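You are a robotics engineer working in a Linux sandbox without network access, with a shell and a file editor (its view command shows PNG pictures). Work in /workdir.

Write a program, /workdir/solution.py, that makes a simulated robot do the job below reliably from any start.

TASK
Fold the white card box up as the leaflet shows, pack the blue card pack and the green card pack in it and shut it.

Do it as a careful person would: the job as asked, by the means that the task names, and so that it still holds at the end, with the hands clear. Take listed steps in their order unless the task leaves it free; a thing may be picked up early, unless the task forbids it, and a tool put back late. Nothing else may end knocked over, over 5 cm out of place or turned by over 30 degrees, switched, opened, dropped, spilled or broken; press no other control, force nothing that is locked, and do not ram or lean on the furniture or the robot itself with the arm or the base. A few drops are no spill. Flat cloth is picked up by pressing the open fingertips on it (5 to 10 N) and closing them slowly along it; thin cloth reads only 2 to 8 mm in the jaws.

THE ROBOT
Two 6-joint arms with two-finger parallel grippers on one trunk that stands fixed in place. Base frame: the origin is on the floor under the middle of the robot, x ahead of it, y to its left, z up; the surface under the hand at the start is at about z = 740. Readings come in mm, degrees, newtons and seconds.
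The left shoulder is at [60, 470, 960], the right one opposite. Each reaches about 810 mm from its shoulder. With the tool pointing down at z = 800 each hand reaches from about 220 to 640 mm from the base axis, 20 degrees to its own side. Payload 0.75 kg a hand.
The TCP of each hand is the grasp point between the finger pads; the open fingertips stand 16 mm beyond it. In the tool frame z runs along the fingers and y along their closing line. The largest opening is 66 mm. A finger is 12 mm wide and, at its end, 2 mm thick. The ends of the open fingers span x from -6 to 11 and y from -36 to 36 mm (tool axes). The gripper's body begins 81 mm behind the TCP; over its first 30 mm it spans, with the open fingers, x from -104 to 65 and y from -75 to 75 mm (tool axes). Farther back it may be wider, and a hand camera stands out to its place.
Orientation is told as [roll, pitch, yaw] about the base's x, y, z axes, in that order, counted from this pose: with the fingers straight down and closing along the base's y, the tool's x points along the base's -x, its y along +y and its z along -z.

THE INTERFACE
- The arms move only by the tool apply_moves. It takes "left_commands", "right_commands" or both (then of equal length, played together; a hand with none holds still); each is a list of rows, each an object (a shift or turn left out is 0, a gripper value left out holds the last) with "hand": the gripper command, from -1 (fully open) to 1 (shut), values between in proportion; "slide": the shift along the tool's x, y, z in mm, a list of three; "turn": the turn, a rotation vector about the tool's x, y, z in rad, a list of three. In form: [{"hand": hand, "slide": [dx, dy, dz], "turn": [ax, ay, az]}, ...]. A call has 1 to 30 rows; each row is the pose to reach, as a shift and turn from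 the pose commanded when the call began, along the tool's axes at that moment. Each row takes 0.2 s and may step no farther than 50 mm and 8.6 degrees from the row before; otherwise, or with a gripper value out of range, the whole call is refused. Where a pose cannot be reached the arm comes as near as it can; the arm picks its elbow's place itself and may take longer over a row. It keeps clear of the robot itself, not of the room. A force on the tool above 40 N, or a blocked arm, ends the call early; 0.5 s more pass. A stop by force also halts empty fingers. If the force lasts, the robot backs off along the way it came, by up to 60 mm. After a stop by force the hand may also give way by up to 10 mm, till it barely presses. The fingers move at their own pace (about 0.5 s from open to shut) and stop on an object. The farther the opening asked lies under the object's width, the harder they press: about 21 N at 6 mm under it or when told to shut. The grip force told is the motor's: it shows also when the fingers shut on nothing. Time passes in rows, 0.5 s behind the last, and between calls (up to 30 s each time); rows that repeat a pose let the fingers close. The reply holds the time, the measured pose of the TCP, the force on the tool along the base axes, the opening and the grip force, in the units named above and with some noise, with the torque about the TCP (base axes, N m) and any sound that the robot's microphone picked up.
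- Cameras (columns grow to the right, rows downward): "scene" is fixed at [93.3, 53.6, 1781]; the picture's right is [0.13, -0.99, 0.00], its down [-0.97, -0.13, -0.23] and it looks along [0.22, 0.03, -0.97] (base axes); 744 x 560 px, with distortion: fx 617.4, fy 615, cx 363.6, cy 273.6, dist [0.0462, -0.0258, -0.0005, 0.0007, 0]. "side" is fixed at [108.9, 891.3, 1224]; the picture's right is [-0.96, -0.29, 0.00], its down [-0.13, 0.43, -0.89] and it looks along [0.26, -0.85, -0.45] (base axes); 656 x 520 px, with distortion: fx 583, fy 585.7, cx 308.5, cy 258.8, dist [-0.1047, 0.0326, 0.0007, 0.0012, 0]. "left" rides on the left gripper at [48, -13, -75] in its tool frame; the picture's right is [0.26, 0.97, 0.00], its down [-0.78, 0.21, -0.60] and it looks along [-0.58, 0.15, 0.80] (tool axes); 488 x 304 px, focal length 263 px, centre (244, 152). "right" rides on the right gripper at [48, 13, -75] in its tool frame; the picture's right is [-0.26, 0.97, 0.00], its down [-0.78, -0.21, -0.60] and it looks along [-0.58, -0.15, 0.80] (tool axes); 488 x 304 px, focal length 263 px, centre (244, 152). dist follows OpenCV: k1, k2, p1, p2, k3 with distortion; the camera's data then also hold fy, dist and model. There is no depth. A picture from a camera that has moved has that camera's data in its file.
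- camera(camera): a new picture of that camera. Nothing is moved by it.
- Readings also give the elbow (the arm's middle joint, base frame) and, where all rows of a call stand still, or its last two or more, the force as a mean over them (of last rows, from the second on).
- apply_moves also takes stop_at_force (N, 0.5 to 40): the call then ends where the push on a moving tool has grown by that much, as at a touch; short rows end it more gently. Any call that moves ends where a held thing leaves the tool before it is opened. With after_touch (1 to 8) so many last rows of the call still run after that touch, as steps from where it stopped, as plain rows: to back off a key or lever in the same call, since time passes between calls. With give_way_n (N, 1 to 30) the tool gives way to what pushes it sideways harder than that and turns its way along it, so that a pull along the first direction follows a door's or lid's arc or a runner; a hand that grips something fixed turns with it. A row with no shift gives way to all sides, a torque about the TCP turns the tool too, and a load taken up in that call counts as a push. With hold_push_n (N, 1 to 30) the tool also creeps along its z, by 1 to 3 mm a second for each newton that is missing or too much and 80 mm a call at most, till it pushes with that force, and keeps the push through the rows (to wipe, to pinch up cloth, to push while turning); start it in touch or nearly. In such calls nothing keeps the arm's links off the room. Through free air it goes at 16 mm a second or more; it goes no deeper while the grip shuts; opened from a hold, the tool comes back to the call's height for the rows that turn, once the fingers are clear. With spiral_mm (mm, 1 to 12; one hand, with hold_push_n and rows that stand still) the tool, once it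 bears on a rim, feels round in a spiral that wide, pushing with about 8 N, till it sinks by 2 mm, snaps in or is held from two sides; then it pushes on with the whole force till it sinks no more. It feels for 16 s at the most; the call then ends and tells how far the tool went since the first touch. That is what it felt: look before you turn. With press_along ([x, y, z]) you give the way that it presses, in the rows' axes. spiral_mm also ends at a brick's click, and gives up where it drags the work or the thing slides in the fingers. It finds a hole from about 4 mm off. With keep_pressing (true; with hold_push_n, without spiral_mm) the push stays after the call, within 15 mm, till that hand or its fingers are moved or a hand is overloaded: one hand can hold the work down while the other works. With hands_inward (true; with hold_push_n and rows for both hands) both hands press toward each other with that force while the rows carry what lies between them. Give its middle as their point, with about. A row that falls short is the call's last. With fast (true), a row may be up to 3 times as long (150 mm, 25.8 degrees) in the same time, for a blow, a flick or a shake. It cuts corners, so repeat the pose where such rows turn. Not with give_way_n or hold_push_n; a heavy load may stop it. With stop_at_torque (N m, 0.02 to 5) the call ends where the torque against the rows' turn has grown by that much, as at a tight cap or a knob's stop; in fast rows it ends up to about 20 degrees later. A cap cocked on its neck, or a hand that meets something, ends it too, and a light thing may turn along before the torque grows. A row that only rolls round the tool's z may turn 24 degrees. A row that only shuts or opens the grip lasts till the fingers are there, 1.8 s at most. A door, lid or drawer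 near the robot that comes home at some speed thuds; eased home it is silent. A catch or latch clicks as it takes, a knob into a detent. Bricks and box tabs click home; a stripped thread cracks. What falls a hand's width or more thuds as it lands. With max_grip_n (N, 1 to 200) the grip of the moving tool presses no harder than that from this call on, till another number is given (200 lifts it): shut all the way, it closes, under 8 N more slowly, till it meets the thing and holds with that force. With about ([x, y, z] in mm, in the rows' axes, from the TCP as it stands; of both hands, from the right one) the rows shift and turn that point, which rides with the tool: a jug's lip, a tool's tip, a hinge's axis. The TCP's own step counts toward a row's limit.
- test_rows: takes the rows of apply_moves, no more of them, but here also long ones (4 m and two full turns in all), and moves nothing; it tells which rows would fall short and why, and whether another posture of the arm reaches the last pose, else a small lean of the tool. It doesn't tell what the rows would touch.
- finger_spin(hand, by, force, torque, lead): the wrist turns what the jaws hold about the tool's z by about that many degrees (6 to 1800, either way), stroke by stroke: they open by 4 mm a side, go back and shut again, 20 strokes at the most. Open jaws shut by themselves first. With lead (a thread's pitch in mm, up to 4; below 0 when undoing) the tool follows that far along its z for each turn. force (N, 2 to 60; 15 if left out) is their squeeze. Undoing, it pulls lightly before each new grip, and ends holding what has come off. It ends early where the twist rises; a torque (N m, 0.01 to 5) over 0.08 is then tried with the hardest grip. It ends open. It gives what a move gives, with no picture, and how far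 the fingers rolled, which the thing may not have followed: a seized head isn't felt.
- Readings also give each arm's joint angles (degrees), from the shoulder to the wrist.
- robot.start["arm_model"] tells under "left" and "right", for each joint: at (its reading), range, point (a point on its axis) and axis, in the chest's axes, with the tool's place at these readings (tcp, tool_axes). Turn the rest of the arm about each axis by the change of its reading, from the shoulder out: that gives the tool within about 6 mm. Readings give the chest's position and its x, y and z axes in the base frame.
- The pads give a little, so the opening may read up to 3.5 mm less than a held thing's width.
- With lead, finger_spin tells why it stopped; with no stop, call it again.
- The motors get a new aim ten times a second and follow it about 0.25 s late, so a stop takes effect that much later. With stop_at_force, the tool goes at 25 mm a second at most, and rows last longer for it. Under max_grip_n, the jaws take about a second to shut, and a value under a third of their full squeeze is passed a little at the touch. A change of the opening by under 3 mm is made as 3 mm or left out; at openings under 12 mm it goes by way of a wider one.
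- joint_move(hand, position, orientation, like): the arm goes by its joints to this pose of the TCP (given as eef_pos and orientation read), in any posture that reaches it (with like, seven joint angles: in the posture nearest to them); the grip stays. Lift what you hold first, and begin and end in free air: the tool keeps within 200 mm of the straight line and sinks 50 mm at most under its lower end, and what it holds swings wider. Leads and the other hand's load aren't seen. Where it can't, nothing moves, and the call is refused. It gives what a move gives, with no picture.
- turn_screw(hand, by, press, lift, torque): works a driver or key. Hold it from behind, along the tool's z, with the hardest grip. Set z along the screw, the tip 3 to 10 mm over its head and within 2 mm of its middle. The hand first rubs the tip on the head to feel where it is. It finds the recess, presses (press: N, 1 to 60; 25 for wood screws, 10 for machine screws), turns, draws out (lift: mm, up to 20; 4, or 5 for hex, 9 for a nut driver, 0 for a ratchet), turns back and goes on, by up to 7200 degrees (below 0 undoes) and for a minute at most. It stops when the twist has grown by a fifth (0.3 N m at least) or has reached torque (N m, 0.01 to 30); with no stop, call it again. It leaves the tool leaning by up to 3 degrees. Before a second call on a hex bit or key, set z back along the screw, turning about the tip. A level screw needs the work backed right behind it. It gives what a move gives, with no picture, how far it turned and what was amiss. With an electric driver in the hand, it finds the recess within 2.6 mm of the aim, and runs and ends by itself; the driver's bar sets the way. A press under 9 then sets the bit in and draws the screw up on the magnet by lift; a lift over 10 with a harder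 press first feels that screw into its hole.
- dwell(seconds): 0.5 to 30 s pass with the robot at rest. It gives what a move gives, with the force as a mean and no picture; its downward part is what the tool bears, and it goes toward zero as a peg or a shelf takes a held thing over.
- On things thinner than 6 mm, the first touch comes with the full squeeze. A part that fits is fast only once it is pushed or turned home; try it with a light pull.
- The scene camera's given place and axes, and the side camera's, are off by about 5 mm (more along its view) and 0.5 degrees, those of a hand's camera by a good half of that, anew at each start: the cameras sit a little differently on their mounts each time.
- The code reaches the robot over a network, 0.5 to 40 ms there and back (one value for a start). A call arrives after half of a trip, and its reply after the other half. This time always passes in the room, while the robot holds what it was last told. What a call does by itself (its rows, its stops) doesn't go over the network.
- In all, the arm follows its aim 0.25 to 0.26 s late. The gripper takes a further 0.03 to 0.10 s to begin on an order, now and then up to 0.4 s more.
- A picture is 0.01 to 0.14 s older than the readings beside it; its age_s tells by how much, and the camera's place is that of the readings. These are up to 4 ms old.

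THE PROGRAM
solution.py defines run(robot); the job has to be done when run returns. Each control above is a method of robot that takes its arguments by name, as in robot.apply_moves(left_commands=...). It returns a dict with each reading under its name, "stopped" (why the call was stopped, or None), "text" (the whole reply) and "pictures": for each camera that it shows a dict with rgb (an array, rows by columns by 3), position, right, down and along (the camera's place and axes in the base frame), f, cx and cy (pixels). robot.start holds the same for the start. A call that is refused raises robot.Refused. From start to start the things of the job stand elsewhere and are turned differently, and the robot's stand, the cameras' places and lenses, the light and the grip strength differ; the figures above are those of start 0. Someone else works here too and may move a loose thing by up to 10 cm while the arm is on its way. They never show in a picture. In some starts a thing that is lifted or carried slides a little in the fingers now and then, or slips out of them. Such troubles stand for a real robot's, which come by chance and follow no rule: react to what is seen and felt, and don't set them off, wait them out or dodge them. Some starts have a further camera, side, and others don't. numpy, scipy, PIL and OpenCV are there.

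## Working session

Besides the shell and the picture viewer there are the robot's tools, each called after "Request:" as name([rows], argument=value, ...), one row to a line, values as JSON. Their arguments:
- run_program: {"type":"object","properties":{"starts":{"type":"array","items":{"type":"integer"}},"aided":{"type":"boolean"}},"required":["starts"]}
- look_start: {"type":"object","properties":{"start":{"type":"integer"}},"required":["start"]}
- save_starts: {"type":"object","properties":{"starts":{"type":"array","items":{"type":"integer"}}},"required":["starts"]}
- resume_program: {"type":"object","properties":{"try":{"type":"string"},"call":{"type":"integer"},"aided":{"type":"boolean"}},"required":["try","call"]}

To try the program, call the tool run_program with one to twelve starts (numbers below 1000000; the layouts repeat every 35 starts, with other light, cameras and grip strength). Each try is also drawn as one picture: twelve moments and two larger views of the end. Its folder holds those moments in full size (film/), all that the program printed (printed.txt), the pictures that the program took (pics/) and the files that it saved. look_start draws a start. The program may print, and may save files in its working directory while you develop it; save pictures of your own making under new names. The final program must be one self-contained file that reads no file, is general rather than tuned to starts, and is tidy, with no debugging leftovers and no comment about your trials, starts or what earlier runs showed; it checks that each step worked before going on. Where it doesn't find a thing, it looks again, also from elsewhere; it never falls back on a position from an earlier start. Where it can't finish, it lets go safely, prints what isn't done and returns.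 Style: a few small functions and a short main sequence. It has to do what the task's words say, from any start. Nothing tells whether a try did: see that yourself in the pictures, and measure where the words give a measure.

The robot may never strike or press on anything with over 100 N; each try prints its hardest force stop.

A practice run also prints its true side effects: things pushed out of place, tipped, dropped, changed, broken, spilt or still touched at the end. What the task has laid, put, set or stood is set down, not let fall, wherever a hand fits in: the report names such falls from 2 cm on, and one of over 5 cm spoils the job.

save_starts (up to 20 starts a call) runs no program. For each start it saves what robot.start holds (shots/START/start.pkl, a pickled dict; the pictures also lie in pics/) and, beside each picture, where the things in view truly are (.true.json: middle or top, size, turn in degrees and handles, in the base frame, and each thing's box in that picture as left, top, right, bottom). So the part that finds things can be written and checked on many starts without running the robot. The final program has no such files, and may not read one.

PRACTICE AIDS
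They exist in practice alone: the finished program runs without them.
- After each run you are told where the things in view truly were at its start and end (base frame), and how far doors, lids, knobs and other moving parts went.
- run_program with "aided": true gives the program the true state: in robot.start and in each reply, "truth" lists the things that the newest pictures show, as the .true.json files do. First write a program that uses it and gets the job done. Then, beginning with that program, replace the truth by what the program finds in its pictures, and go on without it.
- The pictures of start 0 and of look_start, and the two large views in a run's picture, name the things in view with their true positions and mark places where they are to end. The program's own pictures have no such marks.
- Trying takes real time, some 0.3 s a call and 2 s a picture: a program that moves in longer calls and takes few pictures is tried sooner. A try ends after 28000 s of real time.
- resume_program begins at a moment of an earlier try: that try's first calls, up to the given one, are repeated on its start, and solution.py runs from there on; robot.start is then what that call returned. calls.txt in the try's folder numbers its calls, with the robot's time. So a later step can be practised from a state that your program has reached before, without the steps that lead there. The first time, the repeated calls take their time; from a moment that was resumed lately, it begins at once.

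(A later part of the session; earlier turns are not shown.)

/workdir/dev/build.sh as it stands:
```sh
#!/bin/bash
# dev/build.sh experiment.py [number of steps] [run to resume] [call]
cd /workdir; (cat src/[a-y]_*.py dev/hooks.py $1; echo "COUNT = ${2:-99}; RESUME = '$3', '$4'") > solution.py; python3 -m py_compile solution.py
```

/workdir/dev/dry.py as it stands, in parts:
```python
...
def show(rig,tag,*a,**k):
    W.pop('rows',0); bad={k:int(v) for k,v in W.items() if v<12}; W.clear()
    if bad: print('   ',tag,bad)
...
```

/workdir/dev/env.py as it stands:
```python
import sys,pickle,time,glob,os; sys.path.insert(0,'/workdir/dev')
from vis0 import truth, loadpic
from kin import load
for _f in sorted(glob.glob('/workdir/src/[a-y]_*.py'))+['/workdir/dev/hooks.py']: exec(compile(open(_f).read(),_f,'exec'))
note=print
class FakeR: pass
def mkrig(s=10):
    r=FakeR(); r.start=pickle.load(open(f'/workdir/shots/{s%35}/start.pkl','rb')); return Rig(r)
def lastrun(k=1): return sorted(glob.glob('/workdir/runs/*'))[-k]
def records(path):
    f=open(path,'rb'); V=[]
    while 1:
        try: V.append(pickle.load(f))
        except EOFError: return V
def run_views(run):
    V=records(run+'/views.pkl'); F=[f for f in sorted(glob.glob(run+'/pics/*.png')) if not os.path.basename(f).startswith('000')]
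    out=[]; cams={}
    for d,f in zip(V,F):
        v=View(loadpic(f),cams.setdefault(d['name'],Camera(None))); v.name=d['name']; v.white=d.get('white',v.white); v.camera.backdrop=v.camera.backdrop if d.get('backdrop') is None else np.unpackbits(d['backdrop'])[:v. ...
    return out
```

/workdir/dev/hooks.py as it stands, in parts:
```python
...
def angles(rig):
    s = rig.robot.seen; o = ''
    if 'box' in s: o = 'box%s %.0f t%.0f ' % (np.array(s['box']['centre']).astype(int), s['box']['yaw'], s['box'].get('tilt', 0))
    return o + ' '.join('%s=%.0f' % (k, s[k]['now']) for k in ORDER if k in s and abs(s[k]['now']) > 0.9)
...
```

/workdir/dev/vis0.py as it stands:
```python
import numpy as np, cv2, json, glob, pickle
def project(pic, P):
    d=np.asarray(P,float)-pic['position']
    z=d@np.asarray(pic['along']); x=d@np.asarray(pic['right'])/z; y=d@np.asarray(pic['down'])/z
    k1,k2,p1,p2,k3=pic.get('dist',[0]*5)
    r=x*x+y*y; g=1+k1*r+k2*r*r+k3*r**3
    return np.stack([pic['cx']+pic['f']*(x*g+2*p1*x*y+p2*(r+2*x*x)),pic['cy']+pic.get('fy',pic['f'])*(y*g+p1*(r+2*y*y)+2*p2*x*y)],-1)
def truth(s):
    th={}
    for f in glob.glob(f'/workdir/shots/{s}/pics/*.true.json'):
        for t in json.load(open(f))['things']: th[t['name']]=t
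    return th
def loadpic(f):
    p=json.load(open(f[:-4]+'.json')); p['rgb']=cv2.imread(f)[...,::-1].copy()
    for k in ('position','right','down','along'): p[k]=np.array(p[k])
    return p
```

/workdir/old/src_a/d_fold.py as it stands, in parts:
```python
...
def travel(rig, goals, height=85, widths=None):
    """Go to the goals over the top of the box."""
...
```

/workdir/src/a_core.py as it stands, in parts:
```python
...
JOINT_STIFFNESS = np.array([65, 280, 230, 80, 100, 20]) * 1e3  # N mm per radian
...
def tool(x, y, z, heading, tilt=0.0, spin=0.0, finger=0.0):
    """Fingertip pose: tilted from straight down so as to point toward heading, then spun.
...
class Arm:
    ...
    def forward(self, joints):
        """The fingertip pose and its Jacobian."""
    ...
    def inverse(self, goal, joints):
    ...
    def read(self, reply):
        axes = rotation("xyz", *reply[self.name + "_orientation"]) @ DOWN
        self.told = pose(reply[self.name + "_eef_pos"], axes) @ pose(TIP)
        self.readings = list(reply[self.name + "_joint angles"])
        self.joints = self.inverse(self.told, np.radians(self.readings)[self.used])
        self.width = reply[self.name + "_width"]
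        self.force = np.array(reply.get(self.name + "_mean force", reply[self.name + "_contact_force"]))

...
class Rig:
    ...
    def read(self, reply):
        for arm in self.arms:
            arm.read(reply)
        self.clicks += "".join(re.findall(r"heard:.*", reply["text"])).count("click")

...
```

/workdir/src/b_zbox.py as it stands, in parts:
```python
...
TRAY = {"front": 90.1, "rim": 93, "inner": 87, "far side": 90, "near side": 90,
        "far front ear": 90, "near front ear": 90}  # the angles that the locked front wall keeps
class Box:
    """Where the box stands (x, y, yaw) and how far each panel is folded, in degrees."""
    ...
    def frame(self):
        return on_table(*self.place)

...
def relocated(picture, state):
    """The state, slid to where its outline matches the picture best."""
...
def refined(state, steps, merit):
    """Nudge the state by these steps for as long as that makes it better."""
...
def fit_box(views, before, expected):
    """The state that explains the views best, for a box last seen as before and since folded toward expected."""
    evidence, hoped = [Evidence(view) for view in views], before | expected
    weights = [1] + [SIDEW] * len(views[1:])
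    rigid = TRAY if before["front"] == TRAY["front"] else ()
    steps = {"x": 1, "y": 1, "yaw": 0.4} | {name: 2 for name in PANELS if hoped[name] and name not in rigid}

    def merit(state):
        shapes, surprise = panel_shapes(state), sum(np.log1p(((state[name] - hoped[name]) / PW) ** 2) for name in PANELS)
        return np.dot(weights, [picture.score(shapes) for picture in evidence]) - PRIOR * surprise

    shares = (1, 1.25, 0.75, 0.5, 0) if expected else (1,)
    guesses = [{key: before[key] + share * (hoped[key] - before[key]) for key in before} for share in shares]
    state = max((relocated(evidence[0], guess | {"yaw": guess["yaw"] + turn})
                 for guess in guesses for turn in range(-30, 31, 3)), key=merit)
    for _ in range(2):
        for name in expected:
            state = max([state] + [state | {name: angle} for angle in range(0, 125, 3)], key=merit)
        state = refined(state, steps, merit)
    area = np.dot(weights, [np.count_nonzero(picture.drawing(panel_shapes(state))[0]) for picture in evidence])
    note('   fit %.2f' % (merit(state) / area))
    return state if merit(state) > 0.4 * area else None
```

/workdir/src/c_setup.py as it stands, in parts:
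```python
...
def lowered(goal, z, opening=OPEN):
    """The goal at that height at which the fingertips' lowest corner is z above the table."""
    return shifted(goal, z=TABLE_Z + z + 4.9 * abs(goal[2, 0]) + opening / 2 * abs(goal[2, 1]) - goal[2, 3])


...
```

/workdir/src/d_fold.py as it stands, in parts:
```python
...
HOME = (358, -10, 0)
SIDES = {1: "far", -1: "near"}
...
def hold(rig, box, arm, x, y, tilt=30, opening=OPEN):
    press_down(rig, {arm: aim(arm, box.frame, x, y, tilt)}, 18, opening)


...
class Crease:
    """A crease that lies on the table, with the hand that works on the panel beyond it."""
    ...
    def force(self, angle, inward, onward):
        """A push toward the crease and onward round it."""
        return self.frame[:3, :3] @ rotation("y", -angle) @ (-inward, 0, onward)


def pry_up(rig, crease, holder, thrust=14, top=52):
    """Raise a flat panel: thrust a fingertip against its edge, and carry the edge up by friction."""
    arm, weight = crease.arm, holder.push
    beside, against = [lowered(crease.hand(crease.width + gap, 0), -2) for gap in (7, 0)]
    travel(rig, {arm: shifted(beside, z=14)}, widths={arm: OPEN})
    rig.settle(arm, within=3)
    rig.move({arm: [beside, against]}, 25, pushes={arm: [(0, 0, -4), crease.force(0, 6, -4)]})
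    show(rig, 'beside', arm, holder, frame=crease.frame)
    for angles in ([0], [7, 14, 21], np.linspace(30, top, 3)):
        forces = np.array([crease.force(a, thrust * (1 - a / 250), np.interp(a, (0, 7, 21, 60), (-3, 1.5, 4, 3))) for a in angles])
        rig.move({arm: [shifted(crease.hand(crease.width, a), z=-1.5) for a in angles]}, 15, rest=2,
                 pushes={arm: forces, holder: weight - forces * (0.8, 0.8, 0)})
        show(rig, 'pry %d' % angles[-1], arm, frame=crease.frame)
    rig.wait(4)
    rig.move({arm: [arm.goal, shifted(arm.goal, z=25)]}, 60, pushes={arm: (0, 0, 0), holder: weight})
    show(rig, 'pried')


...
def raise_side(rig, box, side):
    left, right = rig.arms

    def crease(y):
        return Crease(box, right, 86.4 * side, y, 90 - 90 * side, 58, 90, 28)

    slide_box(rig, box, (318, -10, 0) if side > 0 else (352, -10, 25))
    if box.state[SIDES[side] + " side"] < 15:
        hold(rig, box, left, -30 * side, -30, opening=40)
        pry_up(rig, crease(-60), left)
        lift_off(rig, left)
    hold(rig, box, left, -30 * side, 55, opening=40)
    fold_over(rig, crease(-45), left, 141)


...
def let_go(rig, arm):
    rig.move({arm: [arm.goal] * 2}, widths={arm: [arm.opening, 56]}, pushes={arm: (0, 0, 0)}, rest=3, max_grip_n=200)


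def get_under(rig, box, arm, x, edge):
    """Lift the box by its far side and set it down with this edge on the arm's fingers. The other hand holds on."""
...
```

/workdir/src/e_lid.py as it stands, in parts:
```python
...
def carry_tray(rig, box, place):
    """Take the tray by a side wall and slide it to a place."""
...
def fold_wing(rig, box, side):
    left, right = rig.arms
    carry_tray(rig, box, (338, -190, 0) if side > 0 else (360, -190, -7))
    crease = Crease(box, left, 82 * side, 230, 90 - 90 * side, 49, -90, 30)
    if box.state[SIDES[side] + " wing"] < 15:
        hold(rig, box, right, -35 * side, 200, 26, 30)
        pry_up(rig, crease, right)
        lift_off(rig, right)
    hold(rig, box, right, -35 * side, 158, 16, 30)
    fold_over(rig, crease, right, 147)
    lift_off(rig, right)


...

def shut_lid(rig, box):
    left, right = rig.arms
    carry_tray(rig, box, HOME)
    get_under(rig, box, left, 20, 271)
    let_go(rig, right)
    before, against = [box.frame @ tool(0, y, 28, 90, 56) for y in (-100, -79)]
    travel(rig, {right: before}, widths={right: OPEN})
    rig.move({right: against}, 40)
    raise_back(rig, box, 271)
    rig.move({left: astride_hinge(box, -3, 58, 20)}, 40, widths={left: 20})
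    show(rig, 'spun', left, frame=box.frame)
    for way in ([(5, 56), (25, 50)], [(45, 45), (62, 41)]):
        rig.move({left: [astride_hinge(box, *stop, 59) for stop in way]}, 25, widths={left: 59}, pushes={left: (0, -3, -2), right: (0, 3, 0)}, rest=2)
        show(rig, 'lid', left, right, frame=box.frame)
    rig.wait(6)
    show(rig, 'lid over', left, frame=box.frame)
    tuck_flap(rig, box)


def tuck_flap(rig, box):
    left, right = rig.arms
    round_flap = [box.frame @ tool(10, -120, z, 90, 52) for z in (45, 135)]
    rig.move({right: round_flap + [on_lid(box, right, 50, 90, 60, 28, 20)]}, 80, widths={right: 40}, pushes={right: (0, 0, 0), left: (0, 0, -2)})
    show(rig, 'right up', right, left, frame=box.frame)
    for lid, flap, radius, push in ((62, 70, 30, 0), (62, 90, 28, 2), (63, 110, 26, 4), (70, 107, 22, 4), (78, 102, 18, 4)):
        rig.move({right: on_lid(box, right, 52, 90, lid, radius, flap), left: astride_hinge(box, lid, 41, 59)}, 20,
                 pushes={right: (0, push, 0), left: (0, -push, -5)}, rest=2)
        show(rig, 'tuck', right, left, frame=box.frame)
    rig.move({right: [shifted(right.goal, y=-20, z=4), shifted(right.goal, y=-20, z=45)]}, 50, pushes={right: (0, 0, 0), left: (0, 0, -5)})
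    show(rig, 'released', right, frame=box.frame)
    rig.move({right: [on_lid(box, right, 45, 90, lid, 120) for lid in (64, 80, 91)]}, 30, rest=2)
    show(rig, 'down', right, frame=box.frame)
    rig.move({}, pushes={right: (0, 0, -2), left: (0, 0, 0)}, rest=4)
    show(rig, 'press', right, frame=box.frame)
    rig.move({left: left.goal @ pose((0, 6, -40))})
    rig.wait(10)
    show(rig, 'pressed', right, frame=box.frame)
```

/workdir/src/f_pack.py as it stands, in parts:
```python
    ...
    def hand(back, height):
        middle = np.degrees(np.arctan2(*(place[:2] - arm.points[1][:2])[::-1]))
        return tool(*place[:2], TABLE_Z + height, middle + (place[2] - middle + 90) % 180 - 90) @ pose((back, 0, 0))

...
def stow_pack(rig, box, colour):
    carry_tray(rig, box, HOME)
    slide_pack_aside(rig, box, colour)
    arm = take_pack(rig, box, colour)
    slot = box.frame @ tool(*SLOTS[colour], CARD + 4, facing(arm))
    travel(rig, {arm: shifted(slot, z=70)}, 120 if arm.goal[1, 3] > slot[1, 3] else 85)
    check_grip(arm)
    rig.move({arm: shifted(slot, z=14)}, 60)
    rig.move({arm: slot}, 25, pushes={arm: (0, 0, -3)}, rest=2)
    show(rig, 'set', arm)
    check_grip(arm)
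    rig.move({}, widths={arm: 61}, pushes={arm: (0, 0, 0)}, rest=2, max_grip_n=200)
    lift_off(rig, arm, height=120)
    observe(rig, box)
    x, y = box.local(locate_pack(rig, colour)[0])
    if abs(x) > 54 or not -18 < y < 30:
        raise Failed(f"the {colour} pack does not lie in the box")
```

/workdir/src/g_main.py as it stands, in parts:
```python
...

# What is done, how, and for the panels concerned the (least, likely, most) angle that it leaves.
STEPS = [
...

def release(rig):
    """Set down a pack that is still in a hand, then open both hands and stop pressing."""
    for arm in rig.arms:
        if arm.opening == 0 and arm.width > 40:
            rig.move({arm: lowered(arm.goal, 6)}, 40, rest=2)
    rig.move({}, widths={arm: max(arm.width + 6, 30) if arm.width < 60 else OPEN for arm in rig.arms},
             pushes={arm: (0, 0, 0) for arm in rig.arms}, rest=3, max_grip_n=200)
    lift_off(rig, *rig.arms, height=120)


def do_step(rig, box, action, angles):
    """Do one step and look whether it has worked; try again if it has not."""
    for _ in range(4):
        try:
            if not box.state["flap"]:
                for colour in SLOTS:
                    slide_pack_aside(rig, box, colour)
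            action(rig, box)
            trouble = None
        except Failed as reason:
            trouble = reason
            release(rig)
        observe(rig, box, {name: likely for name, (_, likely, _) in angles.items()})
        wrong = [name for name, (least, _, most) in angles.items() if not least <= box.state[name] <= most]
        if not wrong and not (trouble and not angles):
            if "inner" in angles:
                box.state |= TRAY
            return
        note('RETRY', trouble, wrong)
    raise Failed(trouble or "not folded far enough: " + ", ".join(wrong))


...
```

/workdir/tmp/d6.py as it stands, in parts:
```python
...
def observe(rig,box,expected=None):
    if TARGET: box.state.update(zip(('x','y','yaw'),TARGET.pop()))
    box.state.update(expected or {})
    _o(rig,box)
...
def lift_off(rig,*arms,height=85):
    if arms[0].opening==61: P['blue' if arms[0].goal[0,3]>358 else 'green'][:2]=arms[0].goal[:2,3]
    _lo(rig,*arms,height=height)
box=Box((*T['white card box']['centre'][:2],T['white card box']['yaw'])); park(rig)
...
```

```bash
cd /workdir && cat dev/tr.py; python3 dev/tr.py 88 94 runs/050_start7; python3 dev/tr.py 100 109 runs/050_start7; grep -h -E "beside|pry " runs/050_start*/log.txt runs/049*/log.txt | cut -d'|' -f1 | sed 's/ [RL]\[[^]]*\] e\[[^]]*\] F\[[^]]*\] w[0-9]* $/&/' | grep beside | cut -c1-75; sed -n 88,95p runs/050_start7/calls.txt | cut -c1-300
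```

```text
exec(open('/workdir/dev/env.py').read())
a0,a1=int(sys.argv[1]),int(sys.argv[2]); run=sys.argv[3] if len(sys.argv)>3 else lastrun()
rig=mkrig(10)
for d in records(run+'/trace.pkl'):
    if a0<=d['n']<=a1:
        for a in d['moved']:
            x=d[a]; print(d['n'],a[0],x['pose'][:3,3],'e',(x['pose']-x['goal'])[:3,3],'F',x['force'],'q',np.degrees(x['joints']).round(),'trim',np.degrees(x['trim']),'dq',np.degrees(x['joints']+x['zero']-x['goal_joints']), int(clearance(rig,[d[k]['pose'] for k in ('left','right')],[d[k]['width'] for k in ('left','right')])['hands']))
89 l [382.7 -25.5 755.1] e [-3.3  1.9 -2. ] F [-2.2  2.7  0.9] q [ 54.  45.  83.  18.  23. -24.] trim [0. 0. 0. 0. 0. 0.] dq [ 0.2 -0.1  0.4 -0.4  0.2  0.3] 322
90 l [384.2 -27.1 744.5] e [-1.9  0.3 -0.7] F [-3.1  3.2 21.5] q [ 54.  47.  82.  20.  22. -26.] trim [0. 0. 0. 0. 0. 0.] dq [ 0.  -0.1  0.2  0.7  0.  -0.8] 326
91 r [ 260.3 -112.5  760.6] e [ 0.4 -1.   2.3] F [0.7 0.4 1.8] q [  51.   25.  124.   60.   24. -122.] trim [0. 0. 0. 0. 0. 0.] dq [-0.1 -0.5  0.1 -0.9  0.1  0.9] 58
93 l [385.3 -27.1 745.7] e [0.9 0.  0.8] F [-0.1 -0.  -2.1] q [ 54.  46.  82.  20.  22. -25.] trim [0. 0. 0. 0. 0. 0.] dq [ 0.1 -0.1 -0.1 -1.  -0.1  1.3] 61
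93 r [ 259.9 -114.3  745.8] e [-0.2 -0.2 -0.1] F [-0.5 -0.9  0.3] q [  50.   28.  123.   63.   25. -125.] trim [0. 0. 0. 0. 0. 0.] dq [ 0.   0.  -0.1 -0.7  0.1  1.2] 61
94 l [387.6 -30.  872.8] e [ 3.3 -2.8 12.8] F [ 0.1  0.  -2.3] q [ 54.  33.  80.  13.  36. -18.] trim [0. 0. 0. 0. 0. 0.] dq [ 0.1 -0.9 -0.5 -0.7 -0.   0.7] 59
94 r [ 261.4 -112.3  864.6] e [1.3 1.7 4.6] F [-0.9 -0.5 -2.1] q [ 50.   9. 121.  36.  37. -95.] trim [0. 0. 0. 0. 0. 0.] dq [ 0.2 -0.6 -0.1 -0.2 -0.3  0.5] 59
100 l [385.6 -29.  757.4] e [-1.9  1.   0.3] F [-1.   0.9  1.6] q [ 54.  45.  82.  19.  24. -24.] trim [0. 0. 0. 0. 0. 0.] dq [ 0.1 -0.3  0.5  0.3  0.  -0.5] 320
101 l [385.2 -28.9 744.5] e [-2.2  1.  -0.6] F [-2.9  5.3 24.6] q [ 54.  47.  81.  20.  23. -25.] trim [0. 0. 0. 0. 0. 0.] dq [ 0.  -0.1  0.3  0.3  0.2 -0.6] 325
102 r [ 259.2 -113.3  759.5] e [-2.1  0.8  1.2] F [ 0.9 -0.1  1.1] q [  51.   25.  124.   61.   24. -123.] trim [0. 0. 0. 0. 0. 0.] dq [ 0.2 -0.2  0.1  0.   0.2  0.3] 57
103 r [ 260.7 -114.3  745.7] e [-7.1 -2.9  1.4] F [-15.2 -16.2  23.2] q [  50.   28.  123.   62.   25. -125.] trim [0. 0. 0. 0. 0. 0.] dq [ 0.  -0.5  0.5 -1.4  1.3  2.4] 59
104 l [385.6 -29.3 744.6] e [-1.9  0.7 -0.6] F [ 9.2  6.8 22.4] q [ 54.  47.  81.  19.  23. -25.] trim [0. 0. 0. 0. 0. 0.] dq [ 0.1 -0.1  0.2 -0.2  0.2 -0.2] 59
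104 r [ 270.4 -111.7  746.6] e [ 2.7 -0.3  0.5] F [-14.5  -5.8   0.8] q [  50.   28.  122.   62.   24. -126.] trim [0. 0. 0. 0. 0. 0.] dq [-0.3  0.  -0.2 -0.3  0.1  0.8] 59
105 l [385.5 -29.4 744.6] e [-2.   0.6 -0.6] F [ 8.3  5.9 20.9] q [ 54.  47.  81.  19.  23. -25.] trim [0. 0. 0. 0. 0. 0.] dq [ 0.1 -0.1  0.2 -0.2  0.2  0. ] 54
105 r [ 273.3 -111.9  763.3] e [ 1.9 -2.  -3.7] F [-12.9  -4.4  -3.2] q [  49.   25.  122.   55.   25. -118.] trim [0. 0. 0. 0. 0. 0.] dq [-0.3  0.5 -0.1 -0.  -0.3  0.6] 54
106 l [385.2 -29.7 744.5] e [-2.3  0.2 -0.7] F [ 5.2  7.1 22.8] q [ 54.  47.  81.  19.  23. -26.] trim [0. 0. 0. 0. 0. 0.] dq [ 0.1 -0.1  0.2  0.2  0.2 -1. ] 32
106 r [ 287.7 -105.7  789. ] e [-0.8 -2.8 -2.9] F [-11.1  -7.6   5. ] q [  48.   23.  118.   46.   30. -109.] trim [0. 0. 0. 0. 0. 0.] dq [-0.   0.1  0.5  0.2 -0.5  0.4] 32
108 l [385.2 -29.3 744.5] e [-2.3  0.6 -0.7] F [-2.8  5.5 21.9] q [ 54.  47.  81.  19.  23. -25.] trim [0. 0. 0. 0. 0. 0.] dq [ 0.2 -0.1  0.1 -0.4  0.4 -0.3] 34
108 r [ 289.9 -103.4  816.2] e [ 1.5 -0.5 -0.7] F [-0.4 -0.5 -2.3] q [  48.   19.  117.   41.   33. -104.] trim [0. 0. 0. 0. 0. 0.] dq [-0.2  0.2 -0.1  0.2  0.  -0. ] 34
109 l [386.4 -30.7 825.8] e [-1.1 -0.8  0.8] F [-0.2 -0.8 -2.1] q [ 54.  38.  81.  15.  31. -20.] trim [0. 0. 0. 0. 0. 0.] dq [ 0.1 -0.2  0.3  0.1 -0.5 -0.2] 44
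51 beside R[24.7 -1.7  4.2] e[-0.5 -1.7  1.3] F[9 2 2] w66 L[-117.7   30.7 
85 beside R[27.7 -0.9  4.6] e[ 2.5 -0.9  1.7] F[-10  -9  15] w66 L[-115.7  
257 beside L[18.1  1.1  4.7] e[1.9 1.1 1.6] F[10 -2  2] w66 R[-118.9  -28.6
287 beside L[17.6  1.2  5.3] e[1.4 1.2 2.1] F[-9  8 11] w66 R[-114.2   30.9
64 beside R[26.3 -0.6  5.4] e[ 1.1 -0.6  2.5] F[10  1  2] w66 L[-117.5   31
103 beside R[32.9  0.   4.4] e[7.6 0.  1.4] F[-15 -16  23] w66 L[-114.9  -3
388 beside L[18.8  0.9  5.2] e[2.5 0.9 2.1] F[10 -4  1] w66 R[-118.6  -31.5
420 beside L[19.6  1.   4.8] e[3.4 1.  1.7] F[-9  5  9] w66 R[-115.8   31.8
68 beside R[26.9  0.2  5.2] e[1.6 0.2 2.2] F[9 2 3] w66 L[-117.9   30.8    
102 beside R[26.7 -0.7  5.1] e[ 1.4 -0.7  2.1] F[-10  -8  11] w66 L[-115.6 
280 beside L[18.3  1.5  5.1] e[2.1 1.5 2. ] F[ 8 -1  3] w66 R[-117.5  -30.4
311 beside L[18.3  2.2  5. ] e[2.1 2.2 1.9] F[-10   8  16] w66 R[-116.8   2
58 beside R[25.7 -1.   5.1] e[ 0.4 -1.   2.1] F[10  1  1] w66 L[-117.4   29
86 beside R[32.6  0.4  4.5] e[7.3 0.4 1.6] F[-16 -18  25] w66 L[-115.   -30
257 beside L[18.5  0.8  4.6] e[2.2 0.8 1.5] F[11 -4 -1] w66 R[-117.4  -30.2
287 beside L[24.1  0.7  4.8] e[7.8 0.7 1.7] F[-17  17  21] w66 R[-117.6   3
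88 212.5 s camera
89 218.4 s apply_moves
90 220.5 s apply_moves
91 224.9 s apply_moves
92 226.8 s apply_moves
93 228.1 s apply_moves
94 230.1 s apply_moves
95 234.6 s apply_moves
```

```bash
cd /workdir && cat > tmp/d8.py <<'Q'
exec(open('/workdir/dev/env.py').read())
rig=mkrig(10); np.set_printoptions(precision=2)
def simulate(C,cmds,mu=1.0,table=0.0):
    # quasi-static tip with coulomb friction; crease frame, edge at x=0 (card for x<0)
    K=np.linalg.inv(C); p=cmds[0].copy(); worst=0; zedge=None
    for a,b in zip(cmds,cmds[1:]):
        for s in np.linspace(0,1,60):
            c=a+s*(b-a)
            for it in range(400):
                f=K@(c-p); q=p.copy()
                if p[2]<=table+1e-9 and f[2]<0:
                    t=np.hypot(*f[:2]); 
                    if t>-mu*f[2]: q[:2]+=0.02*f[:2]/t*(t+mu*f[2])
                else: q+=0.02*f
                q[2]=max(q[2],table); d=np.abs(q-p).max(); p=q
                if p[0]<=0: return worst,p[2]-table
                if d<1e-4: break
            worst=max(worst,np.linalg.norm(f))
    return worst,-9
for name,place,arm,args,q0 in [('far side',(318,-10,0),rig.right,(86.4,-60,0,58,90,28),None),('near side',(352,-10,25),rig.right,(-86.4,-60,180,58,90,28),None),('far wing',(338,-190,0),rig.left,(82,230,0,49,-90,30),None),('near wing',(360,-190,-7),rig.left,(-82,230,180,49,-90,30),None)]:
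    cr=Crease(Box(place),arm,*args); g=lowered(cr.hand(cr.width,0),0); q=arm.inverse(g,arm.inverse(g,arm.joints)); J=arm.forward(q)[1][:3]
    R=cr.frame[:3,:3]; C=R.T@J@np.diag(1/JOINT_STIFFNESS)@J.T@R
    print(name,np.degrees(q).round(),C.round(2).tolist(),np.linalg.eigvalsh(C))
    for label,plan in [('now',[(7,12,0,0),(7,-2,0,4),(0,-2,6,4),(0,-.15,14,3)]),('a',[(5,12,0,0),(5,-1,0,2),(0,-1,6,3),(0,-.15,14,3)]),('b',[(6,12,0,0),(5,0,0,2),(0,0,3,4),(0,-.15,14,3)]),('c',[(7,12,0,0),(5,0,0,0),(0,-2,0,1),(0,-1,8,3),(0,-.15,14,3)]),('d',[(7,12,0,0),(5,-1,0,0),(0,-2,0,2),(0,-1,8,3),(0,-.15,14,3)])]:
        cm=[np.array([x,0,z])+C@(-i,0,-d) for x,z,i,d in plan]
        print('   ',label,np.array(cm)[1:,::2].round(1).tolist(),' '.join('%.0fN/%.1f'%simulate(C,cm,1.0,t) for t in (-3,-1.5,0,1.5)))
Q
python3 tmp/d8.py
```

```text
far side [ 37.  47.  81.  38.  46. -76.] [[3.41, -1.85, 0.65], [-1.85, 2.63, 0.65], [0.65, 0.65, 1.43]] [0.35 2.2  4.92]
    now [[4.4, -7.7], [-23.1, -11.6], [-49.7, -13.6]] 7N/0.0 9N/0.0 11N/0.0 14N/0.0
    a [[3.7, -3.9], [-22.4, -9.2], [-49.7, -13.6]] 3N/0.0 5N/0.0 7N/0.0 9N/0.0
    b [[3.7, -2.9], [-12.8, -7.7], [-49.7, -13.6]] 2N/0.0 4N/0.0 7N/0.0 9N/0.0
    c [[5.0, 0.0], [-0.7, -3.4], [-29.2, -10.5], [-49.7, -13.6]] 0N/0.0 3N/0.0 6N/0.0 9N/0.0
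    d [[5.0, -1.0], [-1.3, -4.9], [-29.2, -10.5], [-49.7, -13.6]] 2N/0.0 4N/0.0 7N/0.0 9N/0.0
near side [  48.   29.  120.   62.   26. -125.] [[2.09, -1.04, -0.64], [-1.04, 2.19, -0.35], [-0.64, -0.35, 0.83]] [0.24 1.67 3.19]
    now [[9.5, -5.3], [-10.0, -1.5], [-27.3, 6.3]] 13N/0.0 21N/0.0 29N/0.0 36N/0.0
    a [[6.3, -2.7], [-10.6, 0.3], [-27.3, 6.3]] 0N/1.4 6N/0.0 15N/0.0 24N/0.0
    b [[6.3, -1.7], [-3.7, -1.4], [-27.3, 6.3]] 0N/1.5 2N/0.0 18N/0.0 24N/0.0
    c [[5.0, 0.0], [0.6, -2.8], [-14.8, 1.6], [-27.3, 6.3]] 0N/0.4 9N/0.0 18N/0.0 24N/0.0
    d [[5.0, -1.0], [1.3, -3.7], [-14.8, 1.6], [-27.3, 6.3]] 4N/0.0 13N/0.0 19N/0.0 25N/0.0
far wing [ 39.  50.  75.  39.  47. -74.] [[3.73, 2.08, 0.66], [2.08, 2.71, -0.69], [0.66, -0.69, 1.59]] [0.34 2.32 5.37]
    now [[4.4, -8.3], [-25.0, -12.3], [-54.3, -14.2]] 7N/0.0 9N/0.0 12N/0.0 14N/0.0
    a [[3.7, -4.2], [-24.4, -9.7], [-54.3, -14.2]] 3N/0.0 5N/0.0 6N/0.0 9N/0.0
    b [[3.7, -3.2], [-13.8, -8.3], [-54.3, -14.2]] 2N/0.0 4N/0.0 7N/0.0 9N/0.0
    c [[5.0, 0.0], [-0.7, -3.6], [-31.9, -11.0], [-54.3, -14.2]] 0N/0.0 3N/0.0 6N/0.0 8N/0.0
    d [[5.0, -1.0], [-1.3, -5.2], [-31.9, -11.0], [-54.3, -14.2]] 2N/0.0 4N/0.0 7N/0.0 9N/0.0
near wing [  55.   33.  113.   64.   17. -103.] [[3.21, 1.27, -0.58], [1.27, 1.8, 0.66], [-0.58, 0.66, 1.12]] [0.22 1.94 3.97]
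    now [[9.3, -6.5], [-16.9, -3.0], [-43.2, 4.7]] 14N/0.0 20N/0.0 25N/0.0 31N/0.0
    a [[6.2, -3.2], [-17.5, -0.9], [-43.2, 4.7]] 1N/0.4 7N/0.0 13N/0.0 20N/0.0
    b [[6.2, -2.2], [-7.3, -2.7], [-43.2, 4.7]] 0N/0.5 5N/0.0 15N/0.0 23N/0.0
    c [[5.0, 0.0], [0.6, -3.1], [-23.9, 0.3], [-43.2, 4.7]] 1N/0.0 8N/0.0 16N/0.0 21N/0.0
    d [[5.0, -1.0], [1.2, -4.2], [-23.9, 0.3], [-43.2, 4.7]] 5N/0.0 12N/0.0 17N/0.0 22N/0.0
```

```bash
cd /workdir && python3 - <<'Q'
import re
def sub(f,a,b):
    s=open(f).read(); assert s.count(a)==1,(f,a,s.count(a)); open(f,'w').write(s.replace(a,b))
f='src/b_zbox.py'
s=open(f).read(); i=s.index('    shares = (1, 1.25'); j=s.index('    area = np.dot')
open(f,'w').write(s[:i]+'''    def located(share):
        guess = {key: before[key] + share * (hoped[key] - before[key]) for key in before}
        return max((relocated(evidence[0], guess | {"yaw": guess["yaw"] + turn}) for turn in range(-30, 31, 3)), key=merit)

    def fitted(state):
        for name in [name for name in expected if name in steps]:
            state = max([state] + [state | {name: angle} for angle in range(0, 125, 3)], key=merit)
        return refined(state, steps, merit)

    guesses = [refined(located(1), steps, merit)]
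    if expected:
        guesses.append(fitted(max(map(located, (0, 0.5, 0.75, 1.25)), key=merit)))
    state = max(map(fitted, guesses), key=merit)
'''+s[j:])
f='src/d_fold.py'
sub(f,"lowered(crease.hand(crease.width + gap, 0), -2) for gap in (7, 0)]","lowered(crease.hand(crease.width + gap, 0), -1) for gap in (6.5, 0)]")
sub(f,"[(0, 0, -4), crease.force(0, 6, -4)]","[(0, 0, -2), crease.force(0, 5, -3.3)]")
sub(f,'''    if box.state[SIDES[side] + " side"] < 15:
        hold(rig, box, left, -30 * side, -30, opening=40)
        pry_up(rig, crease(-60), left)
        lift_off(rig, left)
''','''    hold(rig, box, left, -30 * side, -30, opening=40)
    pry_up(rig, crease(-60), left)
    lift_off(rig, left)
''')
f='src/e_lid.py'
sub(f,'''    if box.state[SIDES[side] + " wing"] < 15:
        hold(rig, box, right, -35 * side, 200, 26, 30)
        pry_up(rig, crease, right)
        lift_off(rig, right)
''','''    hold(rig, box, right, -35 * side, 200, 26, 30)
    pry_up(rig, crease, right)
    lift_off(rig, right)
''')
sub(f,'''def shut_lid(rig, box):
    left, right = rig.arms
    carry_tray(rig, box, HOME)
    get_under(rig, box, left, 20, 271)
    let_go(rig, right)
''','''def swing_lid(rig, box):
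    """Raise the back and bring the lid over the tray, which the right hand keeps from sliding."""
    left, right = rig.arms
    if box.state["back"] + box.state["lid"] < 45:
        carry_tray(rig, box, HOME)
        get_under(rig, box, left, 20, 271)
        let_go(rig, right)
    else:
        travel(rig, {left: box.frame @ tool(20, 270, 20, -90, 55)}, widths={left: 24})
''')
sub(f,'''    show(rig, 'lid over', left, frame=box.frame)
    tuck_flap(rig, box)
''','''    show(rig, 'lid over', left, frame=box.frame)
''')
sub(f,'''    show(rig, 'released', right, frame=box.frame)
''','''    show(rig, 'released', right, frame=box.frame)


def shut_lid(rig, box):
    left, right = rig.arms
    if box.state["back"] + box.state["lid"] < 163:
        swing_lid(rig, box)
        tuck_flap(rig, box)
''')
sub('src/f_pack.py',"if abs(x) > 54 or not -18 < y < 30:","if abs(x) > 68 or abs(y) > 55:")
f='src/g_main.py'
s=open(f).read(); i=s.index('# What is done'); j=s.index('def release')
open(f,'w').write(s[:i]+'''# What is done, how, and for the panels concerned the least and the likely angle that it leaves.
STEPS = [
    ("raise the far side", partial(raise_side, side=1), {"far side": (70, 82)}),
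    ("raise the near side", partial(raise_side, side=-1), {"near side": (70, 82)}),
    ("fold the back ears in", partial(fold_ears, end=1), {"far back ear": (70, 88), "near back ear": (70, 88)}),
    ("fold the front ears in", partial(fold_ears, end=-1), {"far front ear": (70, 88), "near front ear": (70, 88)}),
    ("raise the front", raise_front, {"front": (30, 51), "rim": (0, 23)}),
    ("roll the front in and lock its tabs", roll_front, {name: (60, TRAY[name]) for name in TRAY} | {"front": (80, 90)}),
    ("square the back ears", square_ears, {"far back ear": (80, 92), "near back ear": (80, 92)}),
    ("raise the back", fold_back, {"back": (18, 32)}),
    ("lay the lid open", lay_lid_open, {"back": (-10, 3)}),
    ("fold the far wing in", partial(fold_wing, side=1), {"far wing": (70, 90)}),
    ("fold the near wing in", partial(fold_wing, side=-1), {"near wing": (70, 90)}),
    ("fold the flap in", fold_flap, {"flap": (45, 68), "back": (-10, 8)}),
    ("pack the blue pack", partial(stow_pack, colour="blue"), {}),
    ("pack the green pack", partial(stow_pack, colour="green"), {}),
    ("shut the lid", shut_lid, {"back": (80, 90), "lid": (84, 92), "flap": (-180, 87)}),
]


'''+s[j:])
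sub(f,"(_, likely, _) in angles","(_, likely) in angles")
sub(f,"for name, (least, _, most) in angles.items() if not least <= box.state[name] <= most]","for name, (least, _) in angles.items() if box.state[name] < least]")
sub(f,'''                box.state |= TRAY
''','''                box.state |= TRAY
                observe(rig, box)
''')
Q
sed -i "/if e=={'back':45}/d; /^for e in EXP:/d" tmp/t.py
dev/build.sh dev/x9.py && python3 tmp/d6.py 0 | tail -25
(nohup python3 tmp/t.py EG=5 PRIOR=25 EG=3 E0=0.55 TH=1 > tmp/t.out 2>&1 &)
```

```text
    parked {'step': 10}
lay the lid open
fold the far wing in
    beside {'Lleaf': 10}
    held {'hands': 10}
    .. {'hands': 11}
fold the near wing in
    held {'hands': 10}
    .. {'hands': 11}
fold the flap in
    lifted {'Ltable': 11}
    under {'Ltable': 11}
    held {'Ltable': 11}
    flap {'Ltable': 7}
    parked {'step': 11}
pack the blue pack
    parked {'step': 10}
    set {'Rlimit': 9}
    .. {'step': 10, 'Rlimit': 9}
pack the green pack
    gripped {'Lleaf': -14}
shut the lid
    lifted {'Ltable': 11}
    under {'Ltable': 11}
    over {'step': 11, 'Ltable': 11}
```

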